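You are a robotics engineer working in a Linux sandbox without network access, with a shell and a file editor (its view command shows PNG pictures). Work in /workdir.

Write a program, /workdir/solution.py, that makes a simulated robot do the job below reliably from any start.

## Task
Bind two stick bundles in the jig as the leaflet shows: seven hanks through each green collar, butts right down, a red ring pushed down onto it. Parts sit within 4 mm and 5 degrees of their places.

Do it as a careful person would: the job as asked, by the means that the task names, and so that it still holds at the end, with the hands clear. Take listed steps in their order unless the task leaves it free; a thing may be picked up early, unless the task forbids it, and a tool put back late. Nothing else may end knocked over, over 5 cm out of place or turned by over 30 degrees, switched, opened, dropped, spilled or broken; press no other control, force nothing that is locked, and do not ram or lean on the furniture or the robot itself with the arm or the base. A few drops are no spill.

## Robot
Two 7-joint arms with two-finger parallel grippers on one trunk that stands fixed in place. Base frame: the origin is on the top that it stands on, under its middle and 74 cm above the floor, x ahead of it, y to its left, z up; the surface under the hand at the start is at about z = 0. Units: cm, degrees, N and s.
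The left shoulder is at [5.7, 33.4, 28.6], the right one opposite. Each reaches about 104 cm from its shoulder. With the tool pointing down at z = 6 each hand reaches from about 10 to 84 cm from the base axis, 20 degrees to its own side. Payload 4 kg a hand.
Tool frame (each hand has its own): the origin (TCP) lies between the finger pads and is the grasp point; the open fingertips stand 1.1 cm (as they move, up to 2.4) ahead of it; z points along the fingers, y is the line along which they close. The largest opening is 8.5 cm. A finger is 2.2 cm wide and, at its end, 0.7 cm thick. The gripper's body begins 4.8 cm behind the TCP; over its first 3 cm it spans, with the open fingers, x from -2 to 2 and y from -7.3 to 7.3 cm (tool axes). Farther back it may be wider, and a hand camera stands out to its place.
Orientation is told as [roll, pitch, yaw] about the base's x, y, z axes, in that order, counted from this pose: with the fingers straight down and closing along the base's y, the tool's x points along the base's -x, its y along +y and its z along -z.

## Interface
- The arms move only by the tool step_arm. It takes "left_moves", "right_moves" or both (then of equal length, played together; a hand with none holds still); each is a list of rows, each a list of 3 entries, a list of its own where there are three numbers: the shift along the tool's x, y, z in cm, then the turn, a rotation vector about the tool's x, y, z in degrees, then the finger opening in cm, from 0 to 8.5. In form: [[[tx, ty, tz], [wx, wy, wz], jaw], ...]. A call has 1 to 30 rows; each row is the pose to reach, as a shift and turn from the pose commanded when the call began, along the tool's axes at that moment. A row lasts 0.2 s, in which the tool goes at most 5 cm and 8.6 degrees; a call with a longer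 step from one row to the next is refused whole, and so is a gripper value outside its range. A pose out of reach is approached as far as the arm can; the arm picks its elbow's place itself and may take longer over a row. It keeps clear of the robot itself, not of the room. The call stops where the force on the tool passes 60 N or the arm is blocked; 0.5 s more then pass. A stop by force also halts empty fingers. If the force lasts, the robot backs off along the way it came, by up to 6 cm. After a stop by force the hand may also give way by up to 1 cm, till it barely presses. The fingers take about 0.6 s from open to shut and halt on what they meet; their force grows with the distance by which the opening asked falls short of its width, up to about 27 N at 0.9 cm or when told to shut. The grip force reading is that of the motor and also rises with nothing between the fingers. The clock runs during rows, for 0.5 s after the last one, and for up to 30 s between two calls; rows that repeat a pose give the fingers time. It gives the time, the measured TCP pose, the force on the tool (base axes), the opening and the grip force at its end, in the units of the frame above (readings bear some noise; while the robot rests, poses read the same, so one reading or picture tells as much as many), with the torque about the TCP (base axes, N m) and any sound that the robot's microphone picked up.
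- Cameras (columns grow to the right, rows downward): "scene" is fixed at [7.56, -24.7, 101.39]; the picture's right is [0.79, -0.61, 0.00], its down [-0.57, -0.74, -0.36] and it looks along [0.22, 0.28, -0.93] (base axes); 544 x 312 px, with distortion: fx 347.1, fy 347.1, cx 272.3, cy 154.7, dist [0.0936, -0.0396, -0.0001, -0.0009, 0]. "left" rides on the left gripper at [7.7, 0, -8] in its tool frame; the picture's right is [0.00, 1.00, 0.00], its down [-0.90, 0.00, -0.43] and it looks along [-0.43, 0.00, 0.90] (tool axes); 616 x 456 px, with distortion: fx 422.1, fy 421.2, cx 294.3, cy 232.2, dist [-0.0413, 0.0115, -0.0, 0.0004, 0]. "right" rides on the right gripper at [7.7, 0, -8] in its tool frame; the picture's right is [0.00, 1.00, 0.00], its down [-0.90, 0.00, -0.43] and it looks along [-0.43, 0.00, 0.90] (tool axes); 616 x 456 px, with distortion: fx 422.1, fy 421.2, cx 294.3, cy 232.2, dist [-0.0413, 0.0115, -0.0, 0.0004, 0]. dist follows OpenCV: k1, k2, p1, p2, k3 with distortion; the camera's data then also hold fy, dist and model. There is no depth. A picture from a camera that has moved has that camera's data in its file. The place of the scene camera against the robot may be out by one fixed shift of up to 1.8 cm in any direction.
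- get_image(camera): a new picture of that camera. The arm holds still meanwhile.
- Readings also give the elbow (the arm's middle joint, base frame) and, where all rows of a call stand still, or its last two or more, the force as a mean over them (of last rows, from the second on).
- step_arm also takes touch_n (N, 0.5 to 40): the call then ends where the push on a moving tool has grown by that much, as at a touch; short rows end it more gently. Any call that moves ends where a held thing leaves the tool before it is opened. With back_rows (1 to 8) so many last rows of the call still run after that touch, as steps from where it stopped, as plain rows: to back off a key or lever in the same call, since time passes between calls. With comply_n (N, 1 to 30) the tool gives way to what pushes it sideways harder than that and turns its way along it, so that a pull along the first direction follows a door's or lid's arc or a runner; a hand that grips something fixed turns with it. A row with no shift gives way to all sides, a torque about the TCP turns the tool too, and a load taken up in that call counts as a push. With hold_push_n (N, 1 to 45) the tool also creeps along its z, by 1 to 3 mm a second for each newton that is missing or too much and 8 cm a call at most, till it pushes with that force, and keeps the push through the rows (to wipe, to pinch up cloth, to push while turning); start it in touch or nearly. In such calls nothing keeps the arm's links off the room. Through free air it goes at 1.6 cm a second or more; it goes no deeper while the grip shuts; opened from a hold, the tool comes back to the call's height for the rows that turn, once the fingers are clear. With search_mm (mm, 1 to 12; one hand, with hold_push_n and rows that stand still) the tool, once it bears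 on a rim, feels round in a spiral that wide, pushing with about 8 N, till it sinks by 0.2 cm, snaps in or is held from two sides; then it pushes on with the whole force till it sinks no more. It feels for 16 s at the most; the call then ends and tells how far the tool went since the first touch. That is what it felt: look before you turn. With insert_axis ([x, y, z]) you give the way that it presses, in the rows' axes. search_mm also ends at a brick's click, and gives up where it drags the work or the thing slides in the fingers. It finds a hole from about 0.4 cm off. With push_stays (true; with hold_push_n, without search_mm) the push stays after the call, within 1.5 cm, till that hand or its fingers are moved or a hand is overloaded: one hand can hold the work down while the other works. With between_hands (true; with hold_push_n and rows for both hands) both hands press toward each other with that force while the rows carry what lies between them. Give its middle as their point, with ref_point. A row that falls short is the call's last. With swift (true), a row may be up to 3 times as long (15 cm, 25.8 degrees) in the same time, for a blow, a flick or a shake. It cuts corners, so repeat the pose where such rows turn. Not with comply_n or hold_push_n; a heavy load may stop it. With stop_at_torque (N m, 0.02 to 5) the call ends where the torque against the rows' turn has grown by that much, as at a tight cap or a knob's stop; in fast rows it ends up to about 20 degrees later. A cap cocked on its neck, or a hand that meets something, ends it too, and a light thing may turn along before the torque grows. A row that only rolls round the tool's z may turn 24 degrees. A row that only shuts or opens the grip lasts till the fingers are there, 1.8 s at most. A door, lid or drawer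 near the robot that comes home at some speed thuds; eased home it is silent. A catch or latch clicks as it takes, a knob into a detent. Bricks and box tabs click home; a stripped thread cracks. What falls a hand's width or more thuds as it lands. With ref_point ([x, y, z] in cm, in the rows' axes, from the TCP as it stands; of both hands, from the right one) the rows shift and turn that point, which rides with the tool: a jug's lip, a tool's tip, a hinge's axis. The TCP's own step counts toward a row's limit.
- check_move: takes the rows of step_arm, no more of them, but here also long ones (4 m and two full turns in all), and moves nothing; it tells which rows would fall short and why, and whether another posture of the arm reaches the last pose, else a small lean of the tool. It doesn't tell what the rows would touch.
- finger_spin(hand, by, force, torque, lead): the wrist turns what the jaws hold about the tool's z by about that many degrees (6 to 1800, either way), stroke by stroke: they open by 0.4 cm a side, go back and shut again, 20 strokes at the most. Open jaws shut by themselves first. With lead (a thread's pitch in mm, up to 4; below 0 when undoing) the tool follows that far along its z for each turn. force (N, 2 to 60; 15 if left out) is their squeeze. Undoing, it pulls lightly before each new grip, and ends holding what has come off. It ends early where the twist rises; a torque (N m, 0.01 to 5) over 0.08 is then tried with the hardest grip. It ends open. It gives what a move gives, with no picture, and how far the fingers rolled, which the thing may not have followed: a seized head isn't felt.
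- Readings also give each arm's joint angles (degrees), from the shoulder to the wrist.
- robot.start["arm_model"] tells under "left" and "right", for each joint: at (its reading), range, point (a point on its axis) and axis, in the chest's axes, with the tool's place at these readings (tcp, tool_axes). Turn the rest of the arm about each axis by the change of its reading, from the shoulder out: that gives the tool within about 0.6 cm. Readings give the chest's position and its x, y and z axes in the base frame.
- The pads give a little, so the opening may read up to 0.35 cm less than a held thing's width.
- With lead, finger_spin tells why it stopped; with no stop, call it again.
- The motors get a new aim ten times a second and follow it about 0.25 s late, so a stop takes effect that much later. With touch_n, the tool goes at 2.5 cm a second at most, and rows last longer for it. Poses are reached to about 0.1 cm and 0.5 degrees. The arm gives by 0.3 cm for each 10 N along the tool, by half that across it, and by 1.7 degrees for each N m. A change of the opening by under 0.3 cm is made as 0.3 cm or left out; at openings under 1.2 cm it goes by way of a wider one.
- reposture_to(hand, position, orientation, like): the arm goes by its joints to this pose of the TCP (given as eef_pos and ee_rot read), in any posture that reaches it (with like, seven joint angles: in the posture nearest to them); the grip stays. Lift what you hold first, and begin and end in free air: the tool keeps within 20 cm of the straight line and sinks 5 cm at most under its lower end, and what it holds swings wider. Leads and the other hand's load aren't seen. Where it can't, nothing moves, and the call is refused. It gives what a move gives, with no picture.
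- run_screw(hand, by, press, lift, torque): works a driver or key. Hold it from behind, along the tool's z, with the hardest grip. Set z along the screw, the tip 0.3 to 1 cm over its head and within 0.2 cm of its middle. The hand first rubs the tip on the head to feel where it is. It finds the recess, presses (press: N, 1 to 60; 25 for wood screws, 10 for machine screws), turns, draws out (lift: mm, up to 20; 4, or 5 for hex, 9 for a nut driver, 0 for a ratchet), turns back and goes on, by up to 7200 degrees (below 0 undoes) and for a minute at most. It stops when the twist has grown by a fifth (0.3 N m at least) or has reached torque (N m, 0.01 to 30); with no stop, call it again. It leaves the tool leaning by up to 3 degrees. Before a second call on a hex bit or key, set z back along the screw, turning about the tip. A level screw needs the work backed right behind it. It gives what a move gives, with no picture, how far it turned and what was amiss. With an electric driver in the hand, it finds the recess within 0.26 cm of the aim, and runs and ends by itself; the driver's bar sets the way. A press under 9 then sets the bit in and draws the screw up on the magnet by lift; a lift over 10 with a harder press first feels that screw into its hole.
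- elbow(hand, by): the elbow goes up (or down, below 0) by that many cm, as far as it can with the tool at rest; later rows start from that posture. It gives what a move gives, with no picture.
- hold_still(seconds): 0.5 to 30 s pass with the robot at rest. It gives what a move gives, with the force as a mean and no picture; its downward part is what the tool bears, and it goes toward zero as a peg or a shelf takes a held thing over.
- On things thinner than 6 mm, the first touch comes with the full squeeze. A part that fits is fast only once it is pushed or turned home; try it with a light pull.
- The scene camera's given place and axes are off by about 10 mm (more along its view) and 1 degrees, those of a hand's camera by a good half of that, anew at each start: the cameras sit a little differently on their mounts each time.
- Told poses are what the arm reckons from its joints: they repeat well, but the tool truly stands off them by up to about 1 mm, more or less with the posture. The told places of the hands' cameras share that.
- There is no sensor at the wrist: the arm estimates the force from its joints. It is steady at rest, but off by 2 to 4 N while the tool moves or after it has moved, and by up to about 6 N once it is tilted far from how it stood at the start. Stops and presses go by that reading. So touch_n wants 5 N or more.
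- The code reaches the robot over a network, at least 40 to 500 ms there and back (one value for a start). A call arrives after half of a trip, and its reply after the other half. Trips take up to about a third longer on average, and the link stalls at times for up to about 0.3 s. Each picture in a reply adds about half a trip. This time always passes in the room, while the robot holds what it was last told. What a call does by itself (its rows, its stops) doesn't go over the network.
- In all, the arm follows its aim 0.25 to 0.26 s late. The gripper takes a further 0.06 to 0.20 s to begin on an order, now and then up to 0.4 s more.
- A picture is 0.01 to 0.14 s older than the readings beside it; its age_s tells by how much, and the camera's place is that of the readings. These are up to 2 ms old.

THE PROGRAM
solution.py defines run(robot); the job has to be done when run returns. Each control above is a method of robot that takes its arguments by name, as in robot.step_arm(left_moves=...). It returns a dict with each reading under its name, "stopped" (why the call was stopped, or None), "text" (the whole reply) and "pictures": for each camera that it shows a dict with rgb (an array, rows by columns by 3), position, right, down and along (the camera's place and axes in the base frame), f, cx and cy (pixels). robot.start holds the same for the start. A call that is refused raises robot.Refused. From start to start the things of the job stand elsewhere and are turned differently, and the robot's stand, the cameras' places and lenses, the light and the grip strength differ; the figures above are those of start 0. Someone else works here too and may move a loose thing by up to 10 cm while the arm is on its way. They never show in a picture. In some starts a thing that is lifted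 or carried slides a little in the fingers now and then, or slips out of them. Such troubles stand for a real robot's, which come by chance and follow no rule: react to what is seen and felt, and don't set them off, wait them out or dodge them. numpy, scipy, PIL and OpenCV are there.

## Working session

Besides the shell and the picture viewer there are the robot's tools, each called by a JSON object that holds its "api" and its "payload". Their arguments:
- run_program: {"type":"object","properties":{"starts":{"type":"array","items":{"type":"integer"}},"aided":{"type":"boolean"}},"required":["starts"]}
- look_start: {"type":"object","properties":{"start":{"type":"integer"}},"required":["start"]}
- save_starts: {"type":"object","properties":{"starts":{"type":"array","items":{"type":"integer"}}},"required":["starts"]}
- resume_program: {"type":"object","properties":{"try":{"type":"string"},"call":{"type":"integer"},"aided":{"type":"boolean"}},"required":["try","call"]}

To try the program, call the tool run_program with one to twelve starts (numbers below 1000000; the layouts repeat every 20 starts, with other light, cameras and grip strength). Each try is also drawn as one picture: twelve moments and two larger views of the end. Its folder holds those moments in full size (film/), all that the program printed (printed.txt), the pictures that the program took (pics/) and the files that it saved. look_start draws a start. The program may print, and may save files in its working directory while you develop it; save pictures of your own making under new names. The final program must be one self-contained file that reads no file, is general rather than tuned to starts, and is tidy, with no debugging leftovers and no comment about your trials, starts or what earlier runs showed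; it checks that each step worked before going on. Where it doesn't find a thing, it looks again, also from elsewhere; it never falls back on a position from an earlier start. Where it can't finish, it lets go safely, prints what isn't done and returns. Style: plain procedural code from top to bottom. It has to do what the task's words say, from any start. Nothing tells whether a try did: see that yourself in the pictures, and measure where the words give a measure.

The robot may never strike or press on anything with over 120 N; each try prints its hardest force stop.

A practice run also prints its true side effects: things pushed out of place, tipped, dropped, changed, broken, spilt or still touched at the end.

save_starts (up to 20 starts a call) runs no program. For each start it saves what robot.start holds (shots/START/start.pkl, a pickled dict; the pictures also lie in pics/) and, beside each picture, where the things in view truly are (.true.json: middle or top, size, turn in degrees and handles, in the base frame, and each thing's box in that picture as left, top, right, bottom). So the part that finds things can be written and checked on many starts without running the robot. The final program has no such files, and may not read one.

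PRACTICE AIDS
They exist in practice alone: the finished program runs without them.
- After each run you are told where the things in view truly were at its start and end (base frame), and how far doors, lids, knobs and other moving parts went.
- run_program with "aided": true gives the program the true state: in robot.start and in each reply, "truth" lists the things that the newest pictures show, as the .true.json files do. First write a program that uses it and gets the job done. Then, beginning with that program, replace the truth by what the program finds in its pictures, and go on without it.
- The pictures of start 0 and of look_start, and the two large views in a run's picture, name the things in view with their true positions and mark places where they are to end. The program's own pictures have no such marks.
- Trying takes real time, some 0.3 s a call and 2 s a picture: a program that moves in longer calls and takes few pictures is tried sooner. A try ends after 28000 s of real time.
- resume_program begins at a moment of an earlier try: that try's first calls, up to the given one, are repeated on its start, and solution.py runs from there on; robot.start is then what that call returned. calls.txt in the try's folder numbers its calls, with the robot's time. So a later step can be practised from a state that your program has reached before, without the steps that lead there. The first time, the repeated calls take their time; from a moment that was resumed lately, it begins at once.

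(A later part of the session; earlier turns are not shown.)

```bash
cd /workdir && cat src/a_head.py && cat src/c_motion.py
```

```text
"""Bind two stick bundles in the jig: collars, centre hanks, outer hanks, rings.

Lengths are in cm and angles in degrees. A hand's pose is (x, y, z, yaw, pitch, roll), a place on the
table is (x, y, yaw). Collars and rings are "bands". Each hand serves the socket and the rack on its
own side, and helps the other with a part that has fallen.
"""
from contextlib import suppress
from itertools import combinations, cycle, islice, product
from types import SimpleNamespace

import cv2
import numpy as np
from scipy.ndimage import gaussian_filter1d, map_coordinates, maximum_filter
from scipy.optimize import least_squares, minimize
from scipy.spatial import KDTree
from scipy.spatial.transform import Rotation

# The robot.
SIDE = {'left': 1, 'right': -1}
OTHER = {'left': 'right', 'right': 'left'}
CAMERA = np.array([7.7, 0, -8])
CAMERA_TILT = 25.7
UPPER_ARM, FOREARM, WRIST = 42.0, 31.4, 31.0
TRAVEL_Z, TABLE_EDGE_X = 34.0, -9.0
UP = np.array([0, 0, 1.0])

# The jig, the racks and the parts.
SOCKET_Y, RIM_Z, LEDGE_Z, FLOOR_Z, CELL_PITCH = 7.0, 4.15, 3.4, 1.2, 1.37
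RACK_OFFSET, RACK_Z, HOLE_FLOOR_Z = (5.0, 26.0), 4.0, 0.8
HOLES = [(2.5, -7.5), (-2.5, -5), (2.5, -2.5), (-2.5, 0), (2.5, 2.5), (-2.5, 5), (2.5, 7.5)]
BAND_R, BORE_R, BAND_BEVEL = 2.35, 2.07, 0.3
HEIGHT = {'collar': 2.8, 'ring': 1.6}
HANK_LENGTH, HANK_R, TIES = 25.0, 0.6, (7.8, 15.33)
COLLAR_TOP_Z = LEDGE_Z + HEIGHT['collar']
BUNDLE_TOP_Z = FLOOR_Z + HANK_LENGTH

bot = SimpleNamespace()


class Mishap(Exception):
    """A step went wrong and has to be begun again."""


class Slip(Mishap):
    """The part has left the fingers."""


class Short(Mishap):
    """The arm has gone as far toward a pose as it can."""


class NoWay(Mishap):
    """A part can't be found or reached as things stand."""


# ---------------------------------------------------------------- moving

def posed(point, yaw, pitch=0.0, roll=0.0):
    return np.array([*point, yaw, pitch, roll], float)


def pointing(point, yaw, direction):
    """The pose with the fingers along a direction."""
    x, y, z = direction @ turned(yaw)
    return posed(point, yaw, np.degrees(np.arctan2(-x, -z)), np.degrees(np.arcsin(y)))


def tool_axes(pose):
    return Rotation.from_euler('xyz', pose[..., [5, 4, 3]], degrees=True).as_matrix() * [-1, 1, -1]


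def measured(hand):
    """The tool's point and axes as the arm reads them."""
    turn = Rotation.from_euler('xyz', bot.now[hand + '_ee_rot'], degrees=True)
    return np.array(bot.now[hand + '_eef_pos']), turn.as_matrix() * [-1, 1, -1]


def take_bearings(hand):
    """Makes the pose that the arm reads the one that moves begin from."""
    roll, pitch, yaw = bot.now[hand + '_ee_rot']
    bot.sent[hand] = measured(hand)
    bot.aim[hand] = posed(bot.sent[hand][0], yaw, pitch, roll)


def width(hand):
    return bot.now[hand + '_gripper_width']


def between(poses, step, turn):
    """Poses along the straight lines through the given ones, without the first."""
    rows = [max(np.linalg.norm(change[:3]) / step, abs(change[3:]).sum() / turn) for change in np.diff(poses, axis=0)]
    return np.concatenate([np.linspace(a, b, int(count) + 2)[1:] for a, b, count in zip(poses, poses[1:], rows)])


def rows_for(hand, way):
    point, axes = bot.sent[hand]
    return {hand + '_moves': [[((pose[:3] - point) @ axes).tolist(),
                               Rotation.from_matrix(axes.T @ tool_axes(pose)).as_rotvec(degrees=True).tolist(),
                               bot.jaw[hand]] for pose in way]}


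def astray(hand, pose):
    """How far the tool is off a pose, in units of what is normal."""
    point, axes = measured(hand)
    return np.maximum(np.linalg.norm(point - pose[..., :3], axis=-1) / 0.3,
                      np.linalg.norm(axes - tool_axes(pose), axis=(-1, -2)) / 0.025)


def order(control, **arguments):
    try:
        return getattr(bot.robot, control)(**arguments)
    except bot.robot.Refused as refusal:
        raise Mishap(f'{control} was refused: {refusal}') from refusal


def play(hand, way, **until):
    """One call of the arm along the way. Keeps track of the commanded pose; tells whether it got there."""
    bot.now = order('step_arm', **rows_for(hand, way), **until)
    reached = way[-1]
    short = 'out of reach' in bot.now['text'] and astray(hand, reached) > 1
    if bot.now['stopped'] or short:
        line = between([bot.aim[hand], *way], 0.05, 0.2)
        reached = line[astray(hand, line).argmin()]
    lost = short or 'blocked' in (bot.now['stopped'] or '')
    bot.aim[hand], bot.sent[hand] = reached, measured(hand) if lost else (reached[:3], tool_axes(reached))
    if bot.held[hand] and width(hand) < 0.5 * bot.held[hand]:
        bot.held[hand] = 0
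        raise Slip('the part slipped out of the fingers')
    if short:
        raise Short('the arm could not reach its pose')
    return not bot.now['stopped']


def move(hand, *poses, step=4.0, touch=None):
    """Goes through the poses; short ones keep the angles before them. With touch (N), False tells of one."""
    full = [bot.aim[hand]]
    for pose in poses:
        full.append(np.array([*pose, *full[-1][len(pose):]], float))
    way = between(full, step, 8)
    for first in range(0, len(way), 30):
        if not play(hand, way[first:first + 30], **({'touch_n': touch} if touch else {})):
            if touch:
                return False
            raise Mishap(bot.now['stopped'])
    if not touch and astray(hand, way[-1]) > 1:
        note('ASTRAY', hand, astray(hand, way[-1]))
        bot.sent[hand] = measured(hand)
        play(hand, way[-1:])
    return True


def shifted(pose, shift):
    return pose + posed(shift, 0)


def lifted(pose, z):
    return shifted(pose, UP * max(0, z - pose[2]))


def jaws(hand, opening):
    """Sets the opening and returns the width reached."""
    bot.jaw[hand], bot.held[hand] = float(opening), 0
    play(hand, [bot.aim[hand]])
    return width(hand)


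def grasp(hand, least, most):
    """Shuts the fingers on a part whose width has to lie between least and most."""
    opening = bot.jaw[hand]
    if not least < jaws(hand, 0) < most:
        jaws(hand, opening)
        raise Mishap('the fingers did not close on the part')
    bot.held[hand], bot.origin[hand] = width(hand), bot.aim[hand]


def in_tool(hand, point):
    origin, axes = measured(hand)
    return (point - origin) @ axes


def in_base(hand, point):
    origin, axes = measured(hand)
    return origin + axes @ point


def steered(hand, point, target):
    """The pose that brings a point of the tool to the target, at the present angles."""
    return shifted(bot.aim[hand], target - in_base(hand, point))


def look(hand):
    return prepare(order('get_image', camera=hand)['pictures'][hand], hand)


def view(target, height, yaw, pitch):
    """The pose in which the camera looks at a spot of the table from a height."""
    axes = tool_axes(posed((0, 0, 0), yaw, pitch))
    along = axes @ [-np.sin(np.radians(CAMERA_TILT)), 0, np.cos(np.radians(CAMERA_TILT))]
    return posed([*target[:2], 0] + along * height / along[2] - axes @ CAMERA, yaw, pitch)


def park(hand):
    """Raises the hand, takes it aside and sets the arm in its elbow-up posture."""
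    home = posed((38, 42 * SIDE[hand], 44), 90 * SIDE[hand])
    for pose in (lifted(bot.aim[hand], 37), home):
        with suppress(Mishap):
            move(hand, pose)
        with suppress(Mishap):
            bot.now = order('reposture_to', hand=hand, position=home[:3].tolist(), orientation=[0, 0, home[3]],
                            like=[-16, 3, 0, 80, 0, 98, 106])
            if not bot.now['stopped']:
                bot.aim[hand], bot.sent[hand] = home, (home[:3], tool_axes(home))
                return
            take_bearings(hand)
    if astray(hand, home) > 5:
        raise Mishap('the arm could not be taken aside')


def reachable(hand, way):
    reply = order('check_move', **rows_for(hand, between([bot.aim[hand], *way], 40, 100)))
    if 'every row is in reach' not in reply['text']:
        note('CHECK', hand, way[-1], reply['text'][:300])
    return 'every row is in reach' in reply['text']


def take_turn(hand):
    """Clears the work area for a hand."""
    if bot.working == OTHER[hand]:
        park(OTHER[hand])
    bot.working = hand


# ---------------------------------------------------------------- keeping clear of things

def rod(a, b, radius):
    """A rod as a row of balls (x, y, z, radius)."""
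    points = np.linspace(a, b, int(np.linalg.norm(np.subtract(a, b)) / radius) + 2)
    return np.column_stack([points, np.full(len(points), radius)])


def hand_shape(opening):
    """The hand with its camera and its wrist as balls, in the tool's axes."""
    pad, tip = opening / 2, 2.4 - opening / 9
    half = np.array([(0.5, pad + 0.4, tip - 0.6, 0.7), (-0.5, pad + 0.4, tip - 0.6, 0.7),
                     (0, pad + 0.9, tip - 2.2, 1.2), (0, 2.4 + 0.37 * opening, -2.8, 2.0),
                     (0, 4.4 + opening / 9, -6.7, 2.2), (5.8, 2.6, -15.5, 2.6)])
    return np.concatenate([half, half * [1, -1, 1, 1], rod((0, 0, -12), (0, 0, -27), 3.9),
                           [(0, 0, -8, 3.0), (-4, 0, -10.2, 2.6), (7.9, 0, -10, 2.2), (0, 0, -WRIST, 5.5)]])


ROBOT = np.concatenate([rod((0, 0, 0), (0, 0, 3), 5.8), rod((4.5, 0, 10), (-8, 0, 10), 3.5),
                        rod((1, 0, 10), (-13, 0, 66), 2.6)] + [rod((6, y, 0), (6, y, 29), 5.5) for y in (-33, 33)])


def standing_hanks():
    """The hanks in the racks and in the sockets, as balls."""
    things = [np.zeros((0, 4))]
    for side in SIDE:
        things += [np.linspace([*hole(side, i) + 3 * UP, 0.8], [*hole(side, i) + [0.8, 0, 24.5], 1.5], 30)
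                   for i in bot.holes[side]]
        things += [np.linspace([*cell(side, bot.jig[side], bearing) + 5 * UP, 0.8],
                               [*cell(side, bot.jig[side], bearing) + 26 * UP, 1.1], 30) for bearing in bot.cells[side]]
    return np.concatenate(things)


def obstacles(hand, spot, bare):
    """What the hand has to keep clear of when it works at a spot; low things don't count for a bare way round it."""
    jig = bot.jig[hand]
    things = [rod(at(jig, x, -12, 0), at(jig, x, 12, 0), 1.3) for x in (-3, 3)]
    for side in SIDE:
        things += [[(*socket(side, 1.5, jig), 3.4), (*socket(side, 4, jig), 2.7)]]
        things += [rod(at(bot.rack[side], x, -7.5, 1.6), at(bot.rack[side], x, 7.5, 1.6), 2.5) for x in (-2.3, 2.3)]
    things += [[(*centre - 0.5 * UP, 2.6)] for bands in bot.bands.values() for centre, _ in bands]
    things = np.concatenate(things)
    matter = (np.linalg.norm(things[:, :2] - spot[:2], axis=1) >= bare) & (things[:, 2] + things[:, 3] > spot[2] + 0.8)
    y = 33 * SIDE[OTHER[hand]]
    return np.concatenate([things[matter], standing_hanks(), ROBOT, rod((6, y, 29), (8, y, 70), 5.5)])


def before_leaflet(hand, points):
    """How far points lie before the nearest place in which the leaflet may lean behind the jig."""
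    ahead = (points - [*bot.jig[hand][:2], 0]) @ turned(bot.jig[hand][2])
    return 0.87 * (10.5 - ahead[..., 0]) + 0.5 * ahead[..., 2]


def margins(hand, poses, shape, things, room):
    """How far, at the worst of the poses, the arm keeps from things, the leaflet, the table and its joints' ends.

    The leaflet is known to stand farther back by room.
    """
    axes, shoulder = tool_axes(poses), np.array([6, 33 * SIDE[hand], 28.6])
    wrist = poses[:, :3] - WRIST * axes[:, :, 2]
    span = np.linalg.norm(wrist - shoulder, axis=1, keepdims=True)
    out = (wrist - shoulder) / span
    normal = np.cross(UP, out) / np.linalg.norm(out[:, :2], axis=1, keepdims=True)
    cosine = np.clip((UPPER_ARM ** 2 + span ** 2 - FOREARM ** 2) / (2 * UPPER_ARM * span), -1, 1)
    elbow = shoulder + UPPER_ARM * (cosine * out + np.sqrt(1 - cosine ** 2) * np.cross(out, normal))
    hinge = np.cross(wrist - elbow, axes[:, :, 2])

    def angle(a, b):
        return np.degrees(np.arctan2(np.linalg.norm(np.cross(a, b), axis=1), (a * b).sum(1)))

    bend = angle(wrist - elbow, axes[:, :, 2])
    joints = [span - 25, 70.5 - span, (bend - 10) / 4, (118 - bend) / 4, (130 - angle(hinge, normal)) / 4,
              np.maximum(165 - angle(hinge, -axes[:, :, 1]), 0) / 4]
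    balls = np.concatenate([poses[:, None, :3] + shape[:, :3] @ axes.transpose(0, 2, 1),
                            np.linspace(wrist, elbow, 6, axis=1)[:, 1:]], 1).reshape(-1, 3)
    radii = np.tile(np.r_[shape[:, 3], [5.0] * 5], len(poses))
    distance, nearest = KDTree(things[:, :3]).query(balls, 10)
    leaflet = np.maximum(before_leaflet(hand, balls) + room, balls[:, 2] - 28)
    return np.array([((distance - things[nearest, 3]).min(1) - radii).min(), (leaflet - radii).min(),
                     (balls[:, 2] - radii)[radii > 1.5].min(), *map(np.min, joints)])


def routes(hand, goal):
    """Ways to a pose: up to a low or a high level, across directly or by the front of the jig, and down."""
    front = posed(at(bot.jig[hand], -5, SIDE[hand] * SOCKET_Y, 0), 90 * SIDE[hand], goal[4])
    return [[lifted(bot.aim[hand], z), *[lifted(pose, z) for pose in via], lifted(goal, z), goal]
            for z, via in ((13, []), (TRAVEL_Z, []), (TRAVEL_Z, [front]))]


def options(hand, ways, spot, bare, opening, dislike=0.0):
    """The clear ones among a hand's ways to work at a spot, as (cost, hand, way)."""
    things, shape, clear = obstacles(hand, spot, bare), hand_shape(opening), []
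    room = max(0, bare - 0.8 - before_leaflet(hand, spot))
    for way in ways:
        gaps = margins(hand, between([bot.aim[hand], *way], 3, 12), shape, things, room)
        yaw, pitch, roll = way[-1][3:]
        plainness = np.hypot(pitch, roll) / 30 + abs(yaw - 90 * SIDE[hand]) / 100 + len(way) / 4
        plainness += way[0][2] / 8 if bot.held[hand] else 0
        failures = sum(np.linalg.norm((way[-1] - pose) * [1, 1, 1, 0.05, 0.1, 0.1]) < 2 for pose in bot.failed)
        if gaps.min() > -0.3:
            clear.append(((np.maximum(2.5 - gaps, 0) ** 2).sum() + plainness + 3 * failures + dislike, hand, way))
    return clear


def best_way(choices):
    """The hand and the way of the cheapest option that is in the arm's reach."""
    for _, hand, way in sorted(choices, key=lambda choice: choice[0])[:15]:
        note('way', hand, len(choices), len(way), way[0][2], way[-1], _)
        if reachable(hand, way):
            return hand, way
    raise NoWay('there is no clear way to the part')
```

```bash
cd /workdir && sed -n 1,400p src/d_job.py
```

```text
# ---------------------------------------------------------------- getting to know the bench

def socket(side, z, jig=None):
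    return at(bot.jig[side] if jig is None else jig, 0, SIDE[side] * SOCKET_Y, z)


def around(side, jig, bearing, radius):
    """A spot round a socket; bearing 90 is toward the middle of the jig, 180 toward the robot."""
    turn = np.radians(bearing)
    return at(jig, radius * np.cos(turn), SIDE[side] * (SOCKET_Y - radius * np.sin(turn)), 0)


def cell(side, jig, bearing):
    """The spot of a hank in its bundle; the centre one has no bearing."""
    return socket(side, 0, jig) if bearing is None else around(side, jig, bearing, CELL_PITCH - 0.08)


def hole(side, index):
    x, y = HOLES[index]
    return at(bot.rack[side], x, SIDE[side] * y, HOLE_FLOOR_Z)


def work_yaw(hand):
    """The yaw that turns the hand's camera toward the middle of the jig."""
    return 90 * SIDE[hand] + bot.jig[hand][2]


def views(hand, stations):
    """Pictures from stations (x, y toward the hand's own side, height, yaw to that side, pitch), one by one."""
    take_turn(hand)
    if bot.jaw[hand] < 8.5:
        jaws(hand, 8.5)
    for x, y, height, yaw, pitch in stations:
        goal = view((x, y * SIDE[hand]), height, yaw * SIDE[hand], pitch)
        way = [lifted(bot.aim[hand], TRAVEL_Z), lifted(goal, TRAVEL_Z), goal]
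        if reachable(hand, way):
            move(hand, *way)
            yield look(hand)


OVERVIEW = [(27, 2, 55, 90, 25), (27, 30, 55, 90, 25), (16, 14, 52, 120, 15), (14, -8, 55, 90, 25),
            (38, 10, 52, 90, 15)]
OUTSKIRTS = [(45, 24, 52, 90, 15), (40, 44, 52, 90, 10), (24, 48, 55, 90, 10), (18, 30, 52, 150, 10)]


def learn_jig(hand):
    """Finds the jig and calibrates the hand's camera on it."""
    bot.mount[hand] = np.zeros(6)
    jig = next((place for place in map(find_jig, views(hand, OVERVIEW + OUTSKIRTS)) if place is not None), None)
    if jig is None:
        raise Mishap('the jig was not found')
    x, y = jig[0], jig[1] * SIDE[hand]
    pics = list(views(hand, [(x, y + 2, 42, 20, 20), (x + 10, y + 2, 41, 90, 18), (x - 8, y + 2, 41, 90, 18),
                             (x, y + 5, 41, 170, 5), (x, y + 9, 40, 90, 0), (x, y + 5, 22, 90, 0)]))
    bot.jig[hand] = calibrate(hand, pics, jig)
    if bot.jig[hand] is None:
        raise Mishap('the views of the jig do not agree')


def learn_rack(hand):
    near = at(bot.jig[hand], RACK_OFFSET[0], SIDE[hand] * RACK_OFFSET[1], 0) + [0, 0, bot.jig[hand][2]]
    x, y = near[0], near[1] * SIDE[hand]
    for pic in views(hand, [(x - 2, y - 2, 43, 90, 10), (x - 6, y, 48, 90, 20), (x + 5, y - 4, 48, 90, 15)]):
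        bot.rack[hand] = find_rack(pic, near)
        if bot.rack[hand] is not None:
            return
    raise Mishap('the rack was not found')


def jig_in(pic):
    """The jig's place as this very picture has it, so that the errors of the arm's posture drop out."""
    place = refine(pic, JIG, bot.jig[pic.hand])
    return bot.jig[pic.hand] if place is None else place


def apart(a, b):
    """The level distance of two points."""
    return np.linalg.norm(a[:2] - b[:2])


def loose_bands(pics, kind):
    """The bands of a kind, as (centre, axis), but for those at a socket that has its collar."""
    return [(centre, axis) for centre, axis, quality in find_bands(pics, kind)
            if quality > (0.45 if axis[2] == 1 else 0.75)
            and all(apart(centre, socket(side, 0)) > 3 for side in bot.collars)]


def survey(side, kind):
    """Looks over the bench for the loose bands; returns the one of a kind that is handiest for a side."""
    pics = []
    for hand, stations in product((side, OTHER[side]), (OVERVIEW, OUTSKIRTS)):
        pics += views(hand, stations)
        bot.bands = {name: loose_bands(pics, name) for name in HEIGHT}
        if bot.bands[kind]:
            take_turn(side)
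            return max(bot.bands[kind], key=lambda band: band[0][1] * SIDE[side] + 100 * (
                min(apart(band[0], socket(side, 0)), apart(band[0], shelf(side))) < 3.5))
    raise NoWay(f'no loose {kind} was found')


# ---------------------------------------------------------------- handling bands

YAWS = np.arange(-60, 301, 15)
PITCHES = (0, -15, 15, -30, 30, -45, 45)
BAND_OPENING = 7.0
NUDGES = np.array([(0, 0), (0, 0), (0, 1), (0, -1), (1, 0), (-1, 0)])


def shelf(side):
    """A spot on the rack's top from which a ring can be taken from the side."""
    return at(bot.rack[side], 0, -6.5 * SIDE[side], RACK_Z)


def band_grip(kind, spot, yaw, pitch):
    """The pose that has a band, resting at the spot, between the ends of the pads."""
    pose = posed(spot, yaw, pitch)
    clear = 1.3 if kind == 'collar' else 0.45
    rise = clear + 0.9 * np.cos(np.radians(pitch)) + 1.1 * abs(np.sin(np.radians(pitch)))
    return shifted(pose, rise * UP - 1.2 * tool_axes(pose)[:, 2])


def way_to_band(hand, kind, spot, angles, height, opening=BAND_OPENING):
    """The best way to a band's spot at one of the (yaw, pitch), with a last stop at a height above it."""
    grips = [band_grip(kind, spot, *pair) for pair in angles]
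    ways = [[*way, grip] for grip in grips
            for way in routes(hand, shifted(grip, (height - 5) * UP - 5 * tool_axes(grip)[:, 2]))]
    return best_way(options(hand, ways, spot, 2.2, opening))[1]


def level_pitch(axis):
    """The pitch that levels a band whose axis is given in the tool's axes."""
    return -np.degrees(np.arctan(axis[0] / axis[2]))


def band_shift(hand, kind, centre, axis):
    """Checks that a band is still in its place, and tells how far it is off."""
    seen, _, quality = fit_band([look(hand)], kind, centre, axis, (1, 1, 0))
    note('pick', kind, centre, axis, seen - centre, quality)
    if quality < 0.3 or apart(seen, centre) > 1.5:
        raise Mishap(f'the {kind} is no longer where it was')
    return seen - centre


def pick_band(hand, kind, band, angles, by_faces=False):
    """Takes a band across, or by the top of its faces. Returns its centre and its axis in the tool's axes."""
    centre, axis = band
    spot, across = foot(kind, centre, axis), HEIGHT[kind] if by_faces else 2 * BAND_R
    for floor in (0, RACK_Z):
        if abs(spot[2] - floor) < 0.8:
            centre, spot = centre + UP * (floor - spot[2]), spot + UP * (floor - spot[2])
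    *way, grip = way_to_band(hand, kind, spot + 1.8 * by_faces * UP, angles, 9, across + 2.3)
    jaws(hand, across + 2.3)
    move(hand, *way)
    shift = band_shift(hand, kind, centre, axis)
    grip, centre = shifted(grip, shift), centre + shift
    bot.failed.append(grip)
    move(hand, shifted(grip, 3.5 * UP - 4 * (spot[2] > 5) * tool_axes(grip)[:, 2]))
    band_shift(hand, kind, centre, axis)
    if not move(hand, grip, step=0.5, touch=8):
        if bot.aim[hand][2] > grip[2] + 0.6:
            raise Mishap(f'the fingers met something beside the {kind}')
        move(hand, shifted(bot.aim[hand], 0.2 * UP))
    grasp(hand, across - 0.4, across + 0.5)
    bot.failed.pop()
    bot.bands[kind] = [other for other in bot.bands[kind] if apart(other[0], centre) > 2]
    return in_tool(hand, centre), axis @ measured(hand)[1]


def held_band(hand, kind, centre):
    """Measures the band in the fingers and levels it. Returns its centre in the tool's axes, and the jig's place."""
    pic = look(hand)
    tilts = Rotation.from_rotvec(np.outer([0, -25, 25], measured(hand)[1][:, 1]), degrees=True).apply(UP)
    near = in_base(hand, centre)
    fits = [fit_band([pic], kind, near, axis, (0.5, 0.5, 0.5), 8) for axis in tilts]
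    seen, axis, quality = max(fits, key=lambda fit: fit[2] + 0.5 * fit[1][2] - 0.1 * np.linalg.norm(fit[0] - near))
    centre, jig, pitch = in_tool(hand, seen), jig_in(pic), level_pitch(axis @ measured(hand)[1])
    note('held', kind, centre, pitch - bot.aim[hand][4], quality)
    if quality < 0.4:
        raise Mishap(f'the {kind} could not be made out in the fingers')
    if abs(pitch - bot.aim[hand][4]) > 30 or abs(pitch) > 82:
        raise Mishap(f'the {kind} has turned too far in the fingers')
    if abs(pitch - bot.aim[hand][4]) > 3:
        move(hand, [*bot.aim[hand][:4], pitch])
    return centre, jig


def let_go(hand):
    """Opens the fingers and draws them back from a band."""
    jaws(hand, BAND_OPENING)
    move(hand, shifted(bot.aim[hand], 2 * UP - 5 * tool_axes(bot.aim[hand])[:, 2]))


def set_band(hand, kind, centre, spot_on):
    """Sets the held band down on the spot that spot_on gives for the jig's place."""
    angles = product(SIDE[hand] * YAWS, [bot.aim[hand][4]])
    move(hand, *way_to_band(hand, kind, spot_on(bot.jig[hand]), angles, 11)[:-1])
    for nudge in 0.3 * NUDGES:
        hover = bot.aim[hand]
        centre, jig = held_band(hand, kind, centre)
        rest = spot_on(jig) + [*nudge, HEIGHT[kind] / 2]
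        move(hand, steered(hand, centre, rest + 3.0 * UP))
        move(hand, steered(hand, centre, rest + 1.4 * UP), step=0.5, touch=6)
        move(hand, steered(hand, centre, rest - 0.6 * UP), step=0.12, touch=6)
        note('set', kind, in_base(hand, centre) - rest, bot.now['stopped'] is not None)
        if in_base(hand, centre)[2] < rest[2] + 0.4:
            let_go(hand)
            return
        move(hand, lifted(bot.aim[hand], hover[2]), hover)
    raise Mishap(f'the {kind} would not go down to its place')


def lay_down(hand, kind, centre, level):
    """Lays the held band on a free spot before the jig, as near to the pitch that levels it as there is room for.

    One that is left aslant tips flat as the fingers open.
    """
    spots = sorted((at(bot.jig[hand], -9.5, y, 0) for y in (0, 4, -4, 8, -8, 12, -12)), key=crowding)[:4]
    pitches = dict.fromkeys(np.clip(level, -most, most + 5) for most in (50, 30, 15) if most > min(abs(level), 89) - 40)
    move(hand, shifted(bot.aim[hand], 8 * UP))
    for pitch, spot in product(pitches, spots):
        with suppress(NoWay):
            move(hand, *way_to_band(hand, kind, spot, product(SIDE[hand] * YAWS, [pitch]), 9)[:-1])
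            move(hand, steered(hand, centre, spot + 4.5 * UP))
            move(hand, steered(hand, centre, spot), step=0.2, touch=6)
            return let_go(hand)
    raise NoWay('there is no clear way to a free spot')


def lay_flat(hand, kind, band):
    """Takes a band that is tilted or awkward to reach, and lays it down before the jig.

    Where it has rolled up against something, it is only brought out by its faces at first.
    """
    take_turn(hand)
    axis = band[1]
    heading = np.degrees(np.arctan2(axis[1], axis[0]))
    try:
        yaws = SIDE[hand] * YAWS if axis[2] == 1 else yaws_along(hand, heading)
        centre, axis = pick_band(hand, kind, band, product(yaws, PITCHES))
        level = level_pitch(axis)
    except NoWay:
        if axis[2] > 0.35:
            raise
        centre, _ = pick_band(hand, kind, band, product(yaws_along(hand, heading + 90), PITCHES), by_faces=True)
        level = 0
    lay_down(hand, kind, centre, level)


def crowding(spot):
    """How closely the robot's post and the loose bands hem a spot in."""
    gaps = [apart(spot, other) for bands in bot.bands.values() for other, _ in bands]
    return 10 - min(10, apart(spot, ROBOT[0]) - 6, *gaps)


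def yaws_along(hand, heading):
    """The yaws within the hand's range at which its fingers close across a heading."""
    return [yaw for yaw in heading + 180 * np.arange(-3, 4) if YAWS[0] <= yaw * SIDE[hand] <= YAWS[-1]]


def bring_band(side, kind, band, spot_on):
    """Brings a loose band to a spot; one that lies badly is laid before the jig first, by whichever hand can."""
    if band[1][2] == 1:
        with suppress(NoWay):
            centre, axis = pick_band(side, kind, band, product(SIDE[side] * YAWS, PITCHES))
            return set_band(side, kind, centre, spot_on)
    try:
        if bot.held[side]:
            lay_down(side, kind, centre, level_pitch(axis))
        else:
            lay_flat(side, kind, band)
    except NoWay:
        put_back(side)
        lay_flat(OTHER[side], kind, band)
    raise Mishap(f'the {kind} had to be laid down first')


def put_back(hand):
    """Sets what the hand holds down where it was taken from, and lets go."""
    if bot.held[hand]:
        origin = bot.origin[hand]
        front = at(bot.jig[hand], -7.5, SIDE[hand] * 12, TRAVEL_Z)
        if apart(origin, bot.aim[hand]) > 1:
            move(hand, lifted(bot.aim[hand], TRAVEL_Z), front, lifted(origin, TRAVEL_Z), step=3)
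        move(hand, lifted(origin, origin[2] + 5))
        move(hand, origin, step=0.3, touch=6)
        jaws(hand, width(hand) + 2)
        move(hand, shifted(bot.aim[hand], 2 * UP - 5 * tool_axes(bot.aim[hand])[:, 2]))


# ---------------------------------------------------------------- step 1: the collars

def collar_error(hand):
    """How far the collar in the hand's socket is off its middle, seen from straight above; None if there is none."""
    pose = posed((0, 0, 0), work_yaw(hand), 12)
    pose = shifted(pose, socket(hand, 33) - tool_axes(pose) @ CAMERA)
    move(hand, lifted(bot.aim[hand], TRAVEL_Z), lifted(pose, TRAVEL_Z), pose)
    pic = look(hand)
    middle = socket(hand, LEDGE_Z + HEIGHT['collar'] / 2, jig_in(pic))
    centre, _, quality = fit_band([pic], 'collar', middle, UP, (0.5, 0.5, 0))
    note('collar', centre - middle, quality)
    return centre - middle if quality > 0.45 else None


def centre_collar(hand, error):
    """Takes hold of the collar in its socket and shifts it by its error."""
    grip = band_grip('collar', socket(hand, LEDGE_Z), work_yaw(hand), 0)
    along = tool_axes(grip)[:, 0]
    jaws(hand, BAND_OPENING)
    move(hand, shifted(grip, 12 * UP), shifted(grip, 3 * UP))
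    move(hand, grip, step=0.5, touch=8)
    grasp(hand, 4.3, 5.2)
    start = measured(hand)[0]
    move(hand, shifted(grip, 0.5 * UP))
    move(hand, steered(hand, np.zeros(3), start - along * (error @ along)), step=0.1, touch=6)
    let_go(hand)


def seat_collar(side):
    band = survey(side, 'collar')
    if apart(band[0], socket(side, 0)) > 0.6 or collar_error(side) is None:
        bring_band(side, 'collar', band, lambda jig: socket(side, LEDGE_Z, jig))
    for allowed in (0.12, 0.15, 0.25):
        error = collar_error(side)
        if error is None:
            break
        if np.linalg.norm(error) < allowed:
            bot.collars.append(side)
            return
        centre_collar(side, error)
    raise Mishap('the collar does not sit in the middle of its socket')


# ---------------------------------------------------------------- steps 2 and 3: the hanks

CELLS = (None, 30, 330, 90, 270, 150, 210)
HANK_GRIP_Z, CARRY_Z, RELEASE_Z = 25.2, 33.0, BUNDLE_TOP_Z + 2.6
HANK_OPENING, MEETING = 3.0, np.array([28, 0, 47.0])
SIDESTEPS = [turned(heading)[:, 0] * length for heading in range(0, 360, 30) for length in (0, 4, 8)]


def take_hank(hand):
    """Draws the nearest hank from the hand's rack. Once a hank has fallen, it is first set straight in its hole."""
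    spot = hole(hand, bot.holes[hand][0]) * [1, 1, 0]
    for turn in (90, 0) if bot.shaken else (0,):
        jaws(hand, 4.2)
        move(hand, lifted(bot.aim[hand], 30), posed(spot + 30 * UP, work_yaw(hand) + turn * SIDE[hand]))
        if not move(hand, spot + HANK_GRIP_Z * UP, step=0.6, touch=7):
            bot.shaken = True
            raise Mishap('the fingers met something beside a hank')
        if turn:
            jaws(hand, 1.4)
    bot.holes[hand].pop(0)
    bot.strays[hand].append(spot)
    grasp(hand, 0.7, 1.5)
    move(hand, spot + CARRY_Z * UP, step=2)


def hemmed_in(points):
    """How closely the standing hanks and the robot's post and pillars crowd some points, seen from above."""
    hanks = KDTree(standing_hanks()[:, :2]).query(points[:, :2])[0] - 3
    robot = (np.linalg.norm(points[:, None, :2] - ROBOT[:, :2], axis=2) - ROBOT[:, 3]).min(1) - 2
    return (np.minimum(np.minimum(hanks, robot), 0) ** 2).sum()


def carry_hank(hand, side):
    """Takes an upright hank out between the standing ones and holds it before a socket."""
    start, goal = bot.aim[hand], stand(hand, side)

    def cost(way):
        points = between([start, *way], 0.5, 90)
        return len(points) / 20 + hemmed_in(points)

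    steps = [shifted(start, step) for step in SIDESTEPS]
    move(hand, *min(([step, np.r_[goal[0], step[1] + aside, goal[2:]], goal] for step in steps for aside in (0, -5, 5)),
                    key=cost), step=3)


def stand(hand, side):
    """The pose in which a hand holds a hank before a socket."""
    return posed(around(side, bot.jig[hand], 180, 7.5) + CARRY_Z * UP, work_yaw(hand))


def held_hank(hand):
    """Measures the held hank and sets it upright. Returns its butt in the tool's axes, and the jig's place."""
    for _ in range(3):
        pic = look(hand)
        butt, down, clarity = fit_hank(pic, *measured(hand), HANK_GRIP_Z - HOLE_FLOOR_Z)
        if clarity > 3:
            butt, pitch = in_tool(hand, butt), level_pitch(down @ measured(hand)[1])
            if abs(pitch - bot.aim[hand][4]) > 1:
                move(hand, [*bot.aim[hand][:4], pitch])
            return butt, jig_in(pic)
        move(hand, shifted(bot.aim[hand], [-1.5, -1.5 * SIDE[hand], 0]))
    raise Mishap('the hank could not be made out in the fingers')


def set_hank(hand, side, bearing):
    """Brings the held hank round the bundle, feeds it into its cell and lets it down."""
```

```bash
cd /workdir && sed -n 400,800p src/d_job.py
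```

```text
    """Brings the held hank round the bundle, feeds it into its cell and lets it down."""
    last, home = 180 if bearing is None else bearing, np.array([*bot.origin[hand][:2], HOLE_FLOOR_Z])
    for nudge in 0.15 * NUDGES:
        start = bot.aim[hand]
        butt, jig = held_hank(hand)
        bot.origin[hand] = steered(hand, butt, home)
        if abs(butt[0]) > 3:
            raise Mishap('the hank has turned too far in the fingers')
        target = cell(side, jig, bearing) + [*nudge, 0]
        spots = [around(side, jig, b, 4.8) for b in np.linspace(180, last, abs(last - 180) // 30 + 1)]
        way = [steered(hand, butt, spot + (COLLAR_TOP_Z + 2.4) * UP) for spot in spots + [target]]
        move(hand, *way, step=1.6)
        low = steered(hand, butt, target)
        low[2] = RELEASE_Z + 1.1 * abs(np.sin(np.radians(low[4])))
        entered = move(hand, low, step=0.16, touch=6)
        note('hank in', hand, bearing, butt, in_base(hand, butt) - target, entered, bot.now[hand + '_force'])
        if entered:
            jaws(hand, 2.2)
            if jaws(hand, 0) < 0.3:
                move(hand, lifted(bot.aim[hand], 31))
                return
            bot.held[hand] = width(hand)
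            note('hank stayed up', width(hand))
        move(hand, *way[::-1], start, step=1.6)
    raise Mishap('a hank would not go into its cell')


def search_hank(spot):
    """Looks for a fallen hank round a spot. Returns its top and the direction to its butt, or None."""
    def look_round(place, offsets):
        hand = 'left' if place[1] > 0 else 'right'
        x, y = np.clip(place[0], 24, 42), abs(place[1])
        for pic in views(hand, [(x + dx, y + dy, 50, 90, 18) for dx, dy in offsets]):
            blank_out(pic, standing_hanks())
            yield pic

    pics = list(look_round(spot, ((0, 0), (10, 8), (-10, 8), (-10, -12), (10, -12))))
    found = find_hank(pics, spot)
    if found is None or found[2] < 0.75:
        middle = spot if found is None else found[0] + found[1] * HANK_LENGTH / 2
        pics += look_round(middle, ((-8, -2), (0, 15), (15, 0), (0, -17)))
        found = find_hank(pics, spot)
    bot.bands = {kind: loose_bands(pics, kind) for kind in HEIGHT}
    park(bot.working)
    return found and found[:2]


def approach(hand, way, opening):
    """Follows a way to a fallen hank, feeling for the last of it, and shuts the fingers on it."""
    take_turn(hand)
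    jaws(hand, opening)
    bot.failed.append(way[-1])
    move(hand, *way[:-1])
    if not move(hand, way[-1], step=0.4, touch=7):
        if np.linalg.norm((bot.aim[hand] - way[-1])[:3]) > 0.6:
            raise Mishap('the fingers met something beside a fallen hank')
        move(hand, shifted(bot.aim[hand], -0.15 * tool_axes(way[-1])[:, 2]))
    grasp(hand, 0.7, 1.5)


def take_by_top(side, top, down):
    """Takes a hank that stands or leans by its top end. Returns the hand."""
    choices = []
    for hand in SIDE:
        grips = [pointing(top + 0.5 * down, yaw, down) for yaw in SIDE[hand] * YAWS]
        ways = [[*way, grip] for grip in grips for way in routes(hand, shifted(grip, -5 * down))]
        choices += options(hand, ways, top - 3 * UP, 0, HANK_OPENING, 4 * (hand != side))
    hand, way = best_way(choices)
    approach(hand, way, HANK_OPENING)
    upright = posed((top + HANK_LENGTH * down) * [1, 1, 0] + CARRY_Z * UP, bot.aim[hand][3])
    move(hand, shifted(bot.aim[hand], 3.5 * UP), upright, step=2)
    return hand


def shaft_grips(hand, top, down, length):
    """Poses that have a hank between the pads at a length from its top, and leave that top free for the other hand."""
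    heading, grips = np.degrees(np.arctan2(down[1], down[0])), []
    yaws = [yaw for swing in range(-75, 76, 25) for yaw in yaws_along(hand, heading + swing)]
    for yaw, lean in product(yaws, (0, -15, 15, 30) + (-30, 45) * (length > 16)):
        x, y, z = down @ turned(yaw)
        square = -np.degrees(np.arctan(z / x))
        if abs(y) < 0.2 and abs(square + lean) < min(70, abs(square) + 16):
            pose = lifted(posed(top + length * down, yaw, square + lean), HANK_R)
            ahead = tool_axes(pose)[:, 2]
            grips.append(lifted(shifted(pose, -1.5 * ahead), 0.2 - 2.4 * ahead[2] + 1.1 * np.hypot(*ahead[:2])))
    return grips


def take_by_shaft(side, top, down):
    """Takes a hank across its shaft, draws it clear and hands its top end to the other hand. Returns that hand."""
    choices = []
    for hand, length in product(SIDE, (12.5, 10, 15, 17.5, 20, 22)):
        ways = [[*way, grip] for grip in shaft_grips(hand, top, down, length)
                for way in routes(hand, shifted(grip, -5 * tool_axes(grip)[:, 2]))]
        choices += options(hand, ways, top + length * down - HANK_R * UP, 0, HANK_OPENING,
                           abs(length - 12) / 8 + 4 * (hand == side))
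    hand, way = best_way(choices)
    approach(hand, way, HANK_OPENING)
    shaft = np.linspace(top, top + HANK_LENGTH * down, 13)
    aside = min(SIDESTEPS, key=lambda step: hemmed_in(shaft + step) + np.linalg.norm(step))
    top, down = in_tool(hand, top) * [1, 0, 1], down @ measured(hand)[1] * [1, 0, 1]
    move(hand, shifted(bot.aim[hand], 6 * UP), shifted(bot.aim[hand], 6 * UP + aside), step=1.5)
    return hand_over(hand, top, down)


def offering(giver, top, down):
    """The pose that has a held hank (top and direction in the tool's axes) aslant, its top toward the other hand."""
    slant = np.degrees(np.arctan2(down[0], down[2]))
    pose = posed(MEETING, 90 * SIDE[giver], -45 - slant) if slant < 0 else posed(MEETING, 270 * SIDE[giver], 45 - slant)
    return shifted(pose, -tool_axes(pose) @ top)


def offer_hank(giver, top, down):
    """Lifts a held hank over the standing ones, carries it level to the middle and holds it out."""
    pose, slant = offering(giver, top, down), np.degrees(np.arctan2(down[0], down[2]))
    lowest = min(in_base(giver, end)[2] for end in (top, top + HANK_LENGTH * down)) - bot.aim[giver][2]
    high = lifted(bot.aim[giver], BUNDLE_TOP_Z + 4 - lowest)
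    level = posed([MEETING[0], 8 * SIDE[giver], high[2]], high[3], np.copysign(90, slant) - slant)
    with suppress(Short):
        move(giver, high, step=3)
    move(giver, 0.8 * high + 0.2 * level, level, [*level[:3], pose[3]], [*level[:2], 40, *pose[3:]], pose, step=3)


def correct_offer(giver, top, down):
    """Looks at the offered hank with the other hand's camera, and makes up for a turn between the pads."""
    pivot, axes = top + down * (down @ (1.5 * UP - top)), measured(giver)[1]
    angle = hank_turn(look(OTHER[giver]), in_base(giver, pivot), axes[:, 1], axes @ (top - pivot))
    turn = Rotation.from_euler('y', angle, degrees=True)
    move(giver, offering(giver, pivot + turn.apply(top - pivot), turn.apply(down)))


def hand_over(giver, top, down):
    """Passes a hank (top and direction in the giver's axes) to the other hand, which takes it by its top end."""
    taker, along = OTHER[giver], np.array([0, SIDE[giver], -1]) / np.sqrt(2)
    grip = pointing(MEETING + 0.3 * along, 180 * SIDE[taker], along)
    way = [posed((MEETING[0], 18 * SIDE[taker], 42), grip[3]), shifted(grip, -11 * along)]
    offer_hank(giver, top, down)
    jaws(taker, 6.5)
    move(taker, *way)
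    try:
        correct_offer(giver, top, down)
        move(taker, shifted(grip, -5 * along))
        if not move(taker, grip, step=0.5, touch=12):
            raise Mishap('the fingers met the hank as it was handed over')
        grasp(taker, 0.7, 1.5)
    except Mishap:
        move(taker, *way[::-1])
        park(taker)
        raise
    jaws(giver, 4)
    move(giver, shifted(bot.aim[giver], -9 * tool_axes(bot.aim[giver])[:, 2]))
    take_turn(taker)
    before = stand(taker, taker)
    move(taker, [*before[:2], grip[2]], lifted(before, grip[2]), before, step=3)
    return taker


def take_fallen(side, top, down):
    """Takes a hank that has fallen and holds it upright. Returns the hand."""
    takes = [take_by_top] * int(down[2] < -0.64) + [take_by_shaft]
    among_others = np.linalg.norm(standing_hanks()[:, :3] - top, axis=1).min() < 2.5
    for take in takes[::-1] if among_others else takes:
        with suppress(NoWay):
            hand = take(side, top, down)
            break
    else:
        raise NoWay('there is no clear way to a fallen hank')
    bot.failed.pop()
    empty = min(set(range(len(HOLES))) - set(bot.holes[hand]), default=0)
    bot.origin[hand] = posed(hole(hand, empty) * [1, 1, 0] + HANK_GRIP_Z * UP, work_yaw(hand))
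    return hand


def add_hank(side):
    """Adds a hank to a bundle: a fallen one if it can be had, else the next from the rack."""
    hand, strays = side, bot.strays[side]
    free = [bearing for bearing in CELLS if bearing not in bot.cells[side]]
    if strays:
        bot.shaken = True
        found = search_hank(strays[-1])
        if not found and not bot.holes[side] and apart(strays[-1], socket(side, 0)) > BORE_R:
            places = (at(bot.jig[side], x, y, 0) for x, y in ((-8, 15), (-8, -15), (10, 30), (10, -30)))
            found = next(filter(None, map(search_hank, places)), None)
        note('EVENT found', found)
        top, down = found or (strays[-1] * [1, 1, 0] + BUNDLE_TOP_Z * UP, -UP)
        butt = top + HANK_LENGTH * down
        if apart(butt, socket(side, 0)) < BORE_R and down[2] < -0.98 and top[2] < BUNDLE_TOP_Z + 1:
            bot.cells[side].append(min(free, key=lambda bearing: apart(butt, cell(side, bot.jig[side], bearing))))
            strays.pop()
            return
        if found:
            strays[-1] = (top + butt) / 2
        if found and (bot.setbacks < 4 or not bot.holes[side]):
            with suppress(NoWay):
                hand = take_fallen(side, top, down)
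    if not bot.held[hand]:
        if not bot.holes[side]:
            raise NoWay('a fallen hank could not be ' + ('reached' if found else 'found'))
        take_turn(side)
        take_hank(side)
    bearing = free[0] if hand == side or free[0] is None else free[-1]
    carry_hank(hand, side)
    set_hank(hand, side, bearing)
    strays.pop()
    bot.cells[side].append(bearing)


# ---------------------------------------------------------------- step 4: the rings

HOOKS = ((120, 0.4), (195, 0.4), (150, 0.7), (210, 0.7), (90, 0.7), (240, 0.5))


def ring_angles(hand, turn):
    """The yaw and pitch of a hand that comes from its own side, turned by so much to come from the front."""
    return work_yaw(hand) - SIDE[hand] * turn, 62


def ring_seat(side, jig):
    """The centre of a ring that rests on its collar."""
    return socket(side, COLLAR_TOP_Z + HEIGHT['ring'] / 2, jig)


def ring_pose(hand, centre, lean, target):
    """The present pose, leaned by a rotation vector and shifted to have the held ring's centre at the target."""
    axes = Rotation.from_rotvec(lean, degrees=True).as_matrix() @ tool_axes(bot.aim[hand])
    roll, pitch, yaw = Rotation.from_matrix(axes * [-1, 1, -1]).as_euler('xyz', degrees=True)
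    return shifted(posed(target, yaw, pitch, roll), bot.aim[hand][:3] - measured(hand)[0] - axes @ centre)


def thread_ring(hand, centre):
    """Hooks the tilted ring behind the tips on one side, draws them in and slides it down round the bundle.

    Where it lands on a tip, or sticks because it has shut a hank out, it is lifted off and begins from
    another side. Returns its centre in the tool's axes, and the jig's place.
    """
    for bearing, swing in islice(bot.hooks[hand], len(HOOKS)):
        centre, jig = held_band(hand, 'ring', centre)
        tips = socket(hand, BUNDLE_TOP_Z + HEIGHT['ring'] / 2, jig)
        low = around(hand, jig, bearing, 1) - socket(hand, 0, jig)
        back, *way = [ring_pose(hand, centre, tilt * np.cross(UP, low), tips + out * low + up * UP)
                      for out, up, tilt in ((0, 2.5, 0), (1.1, 1.2, 15), (1.1, 0, 15), (-swing, -0.1, 15),
                                            (-swing, -0.9, 15), (0, -1.8, 0), (0, -3, 0))]
        move(hand, way[0])
        if move(hand, *way[1:], step=0.15, touch=7):
            move(hand, steered(hand, centre, ring_seat(hand, jig) + UP), step=0.7, touch=12)
        note('thread', swing, bearing, not bot.now['stopped'], in_base(hand, centre) - tips, bot.now[hand + '_force'])
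        if in_base(hand, centre)[2] < ring_seat(hand, jig)[2] + 2:
            return centre, jig
        move(hand, lifted(bot.aim[hand], way[0][2]), back, step=1.5)
    raise Mishap('the ring would not go over the bundle')


def side_view(hand, z, turn=30):
    """A picture of the hand's bundle from the side, with the fingers pointing at a height on it."""
    pose = band_grip('ring', socket(hand, z), *ring_angles(hand, turn))
    pose = shifted(pose, -12 * tool_axes(pose)[:, 2])
    if apart(pose, bot.aim[hand]) > 13 or abs(pose[4] - bot.aim[hand][4]) > 20:
        move(hand, lifted(bot.aim[hand], TRAVEL_Z), lifted(pose, TRAVEL_Z))
    with suppress(Mishap):
        move(hand, pose)
    return look(hand)


def ring_on_bundle(hand, z):
    """The height of a ring round the hand's bundle, looked for near a height; None if there is none."""
    pic = side_view(hand, z)
    return ring_height(pic, socket(hand, 0, jig_in(pic)))


def take_ring_again(side, height):
    """Takes a ring that has slipped onto a bundle, clear of any hank that it has shut out.

    One that hangs aslant on the tips is laid on the table instead.
    """
    pics, near = [side_view(side, height, turn) for turn in (0, 30)], socket(side, height + HEIGHT['ring'] / 2)
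    centre, axis, _ = band_pose(pics, 'ring', near)
    if centre[2] < BUNDLE_TOP_Z - 4:
        centre = fit_band(pics, 'ring', near, UP, (0.3, 0.3, 1))[0]
    elif axis[2] < 0.9:
        lay_flat(side, 'ring', (centre, axis))
        raise Mishap('the ring hung on the tips of the bundle')
    centre[2] = max(centre[2], COLLAR_TOP_Z + HEIGHT['ring'] / 2 + 0.2)
    angles = [ring_angles(side, turn) for turn in (30, 15, 0, -15, -30)]
    for pair in sorted(angles, key=lambda pair: abs((centre - socket(side, 0)) @ turned(pair[0])[:, 1]) // 0.3):
        with suppress(NoWay):
            return pick_band(side, 'ring', (centre, UP), [pair])[0]
    raise NoWay('the ring on the bundle could not be reached')


def take_ring(side):
    """Takes a loose ring from the side, by way of the rack's top. Returns its centre in the tool's axes."""
    band = survey(side, 'ring')
    if apart(band[0], shelf(side)) > 2 or band[1][2] < 1:
        bring_band(side, 'ring', band, lambda _: shelf(side))
        park(side)
        band = (shelf(side) + UP * HEIGHT['ring'] / 2, UP)
    return pick_band(side, 'ring', band, [ring_angles(side, turn) for turn in (0, 10, 20)])[0]


def fit_ring(side):
    """Puts a ring over a bundle, unless one is round it already, and pushes it down onto the collar."""
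    angles, jig = ring_angles(side, 30), bot.jig[side]
    jaws(side, 8.5)
    park(side)
    height = ring_on_bundle(side, 17)
    centre = take_ring(side) if height is None else take_ring_again(side, height)
    bot.origin[side] = band_grip('ring', shelf(side), *ring_angles(side, 10))
    if height is None or height > COLLAR_TOP_Z + 2:
        above = band_grip('ring', socket(side, BUNDLE_TOP_Z + 1.5), *angles)
        move(side, lifted(bot.aim[side], TRAVEL_Z), lifted(above, TRAVEL_Z), above)
        centre, jig = thread_ring(side, centre)
    move(side, steered(side, centre, ring_seat(side, jig) - 0.8 * UP), step=0.1, touch=10)
    note('ring down', in_base(side, centre) - ring_seat(side, jig), bot.now['stopped'] is not None)
    jaws(side, 8.5)
    height = ring_on_bundle(side, COLLAR_TOP_Z)
    if height is None or height > COLLAR_TOP_Z + 0.6:
        raise Mishap('the ring does not rest on the collar')
    bot.rings.append(side)


def straighten(side):
    """Gathers a bundle's tips over the middle of its socket from two sides, so that no hank is left leaning."""
    top, other_sides = socket(side, BUNDLE_TOP_Z + 0.5), (0, -60, 60)[bot.setbacks % 3]
    park(side)
    jaws(side, 7.5)
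    for turn, across in ((90, 3.2), (0, 3.0)):
        pose = posed(top, work_yaw(side) + (turn + other_sides) * SIDE[side])
        move(side, lifted(bot.aim[side], 32), lifted(pose, 32))
        if not move(side, pose, step=0.6, touch=10):
            raise Mishap('the fingers met the tips of the bundle')
        jaws(side, across)
        note('straighten', width(side), bot.now[side + '_force'], bot.now[side + '_finger_force'])
        jaws(side, 7.5)


# ---------------------------------------------------------------- the job

def clear_hands():
    """After a mishap: sets down what the hands hold and takes them aside."""
    for hand in sorted(SIDE, key=lambda hand: bot.held[hand]):
        for action in (put_back, park):
            with suppress(Mishap):
                action(hand)


def attempt(step, side, tries=8):
    """Does a step, and begins it again after a mishap or a picture that no fit can be made to."""
    for count in range(tries):
        bot.setbacks = count
        try:
            take_turn(side)
            return step(side)
        except (Mishap, ValueError) as mishap:
            note('MISHAP', step.__name__, side, mishap)
            if isinstance(mishap, Slip) and step is add_hank:
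                bot.strays[side][-1] = bot.aim[bot.working][:3]
            clear_hands()
            if count == tries - 1:
                raise


def run(robot):
    bot.robot, bot.now, bot.working, bot.collars, bot.rings = robot, robot.start, None, [], []
    bot.aim, bot.sent, bot.origin, bot.mount, bot.jig, bot.rack = {}, {}, {}, {}, {}, {}
    bot.jaw, bot.held, bot.failed, bot.shaken = dict.fromkeys(SIDE, 8.5), dict.fromkeys(SIDE, 0), [], False
    bot.holes = {side: list(range(len(HOLES))) for side in SIDE}
    bot.cells, bot.strays = {side: [] for side in SIDE}, {side: [] for side in SIDE}
    bot.bands, bot.hooks = {kind: [] for kind in HEIGHT}, {side: cycle(HOOKS) for side in SIDE}
    try:
        for hand in SIDE:
            take_bearings(hand)
            park(hand)
        for hand in SIDE:
            attempt(learn_jig, hand)
            attempt(learn_rack, hand)
        for side in ('right', 'left'):
            attempt(seat_collar, side)
        for side in ('left', 'right'):
            attempt(add_hank, side)
        for side in ('right', 'left'):
            for _ in range(6):
                attempt(add_hank, side)
        for side in ('left', 'right'):
            for step in (straighten, fit_ring, straighten):
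                attempt(step, side)
        park(bot.working)
        print('Both bundles are bound.')
    except (Mishap, ValueError) as mishap:
        print(f'Stopped: {mishap}.')
        for side in SIDE:
            print(f'Not done on the {side}: {int(side not in bot.collars)} collar, '
                  f'{len(CELLS) - len(bot.cells[side])} hanks, {int(side not in bot.rings)} ring.')
```

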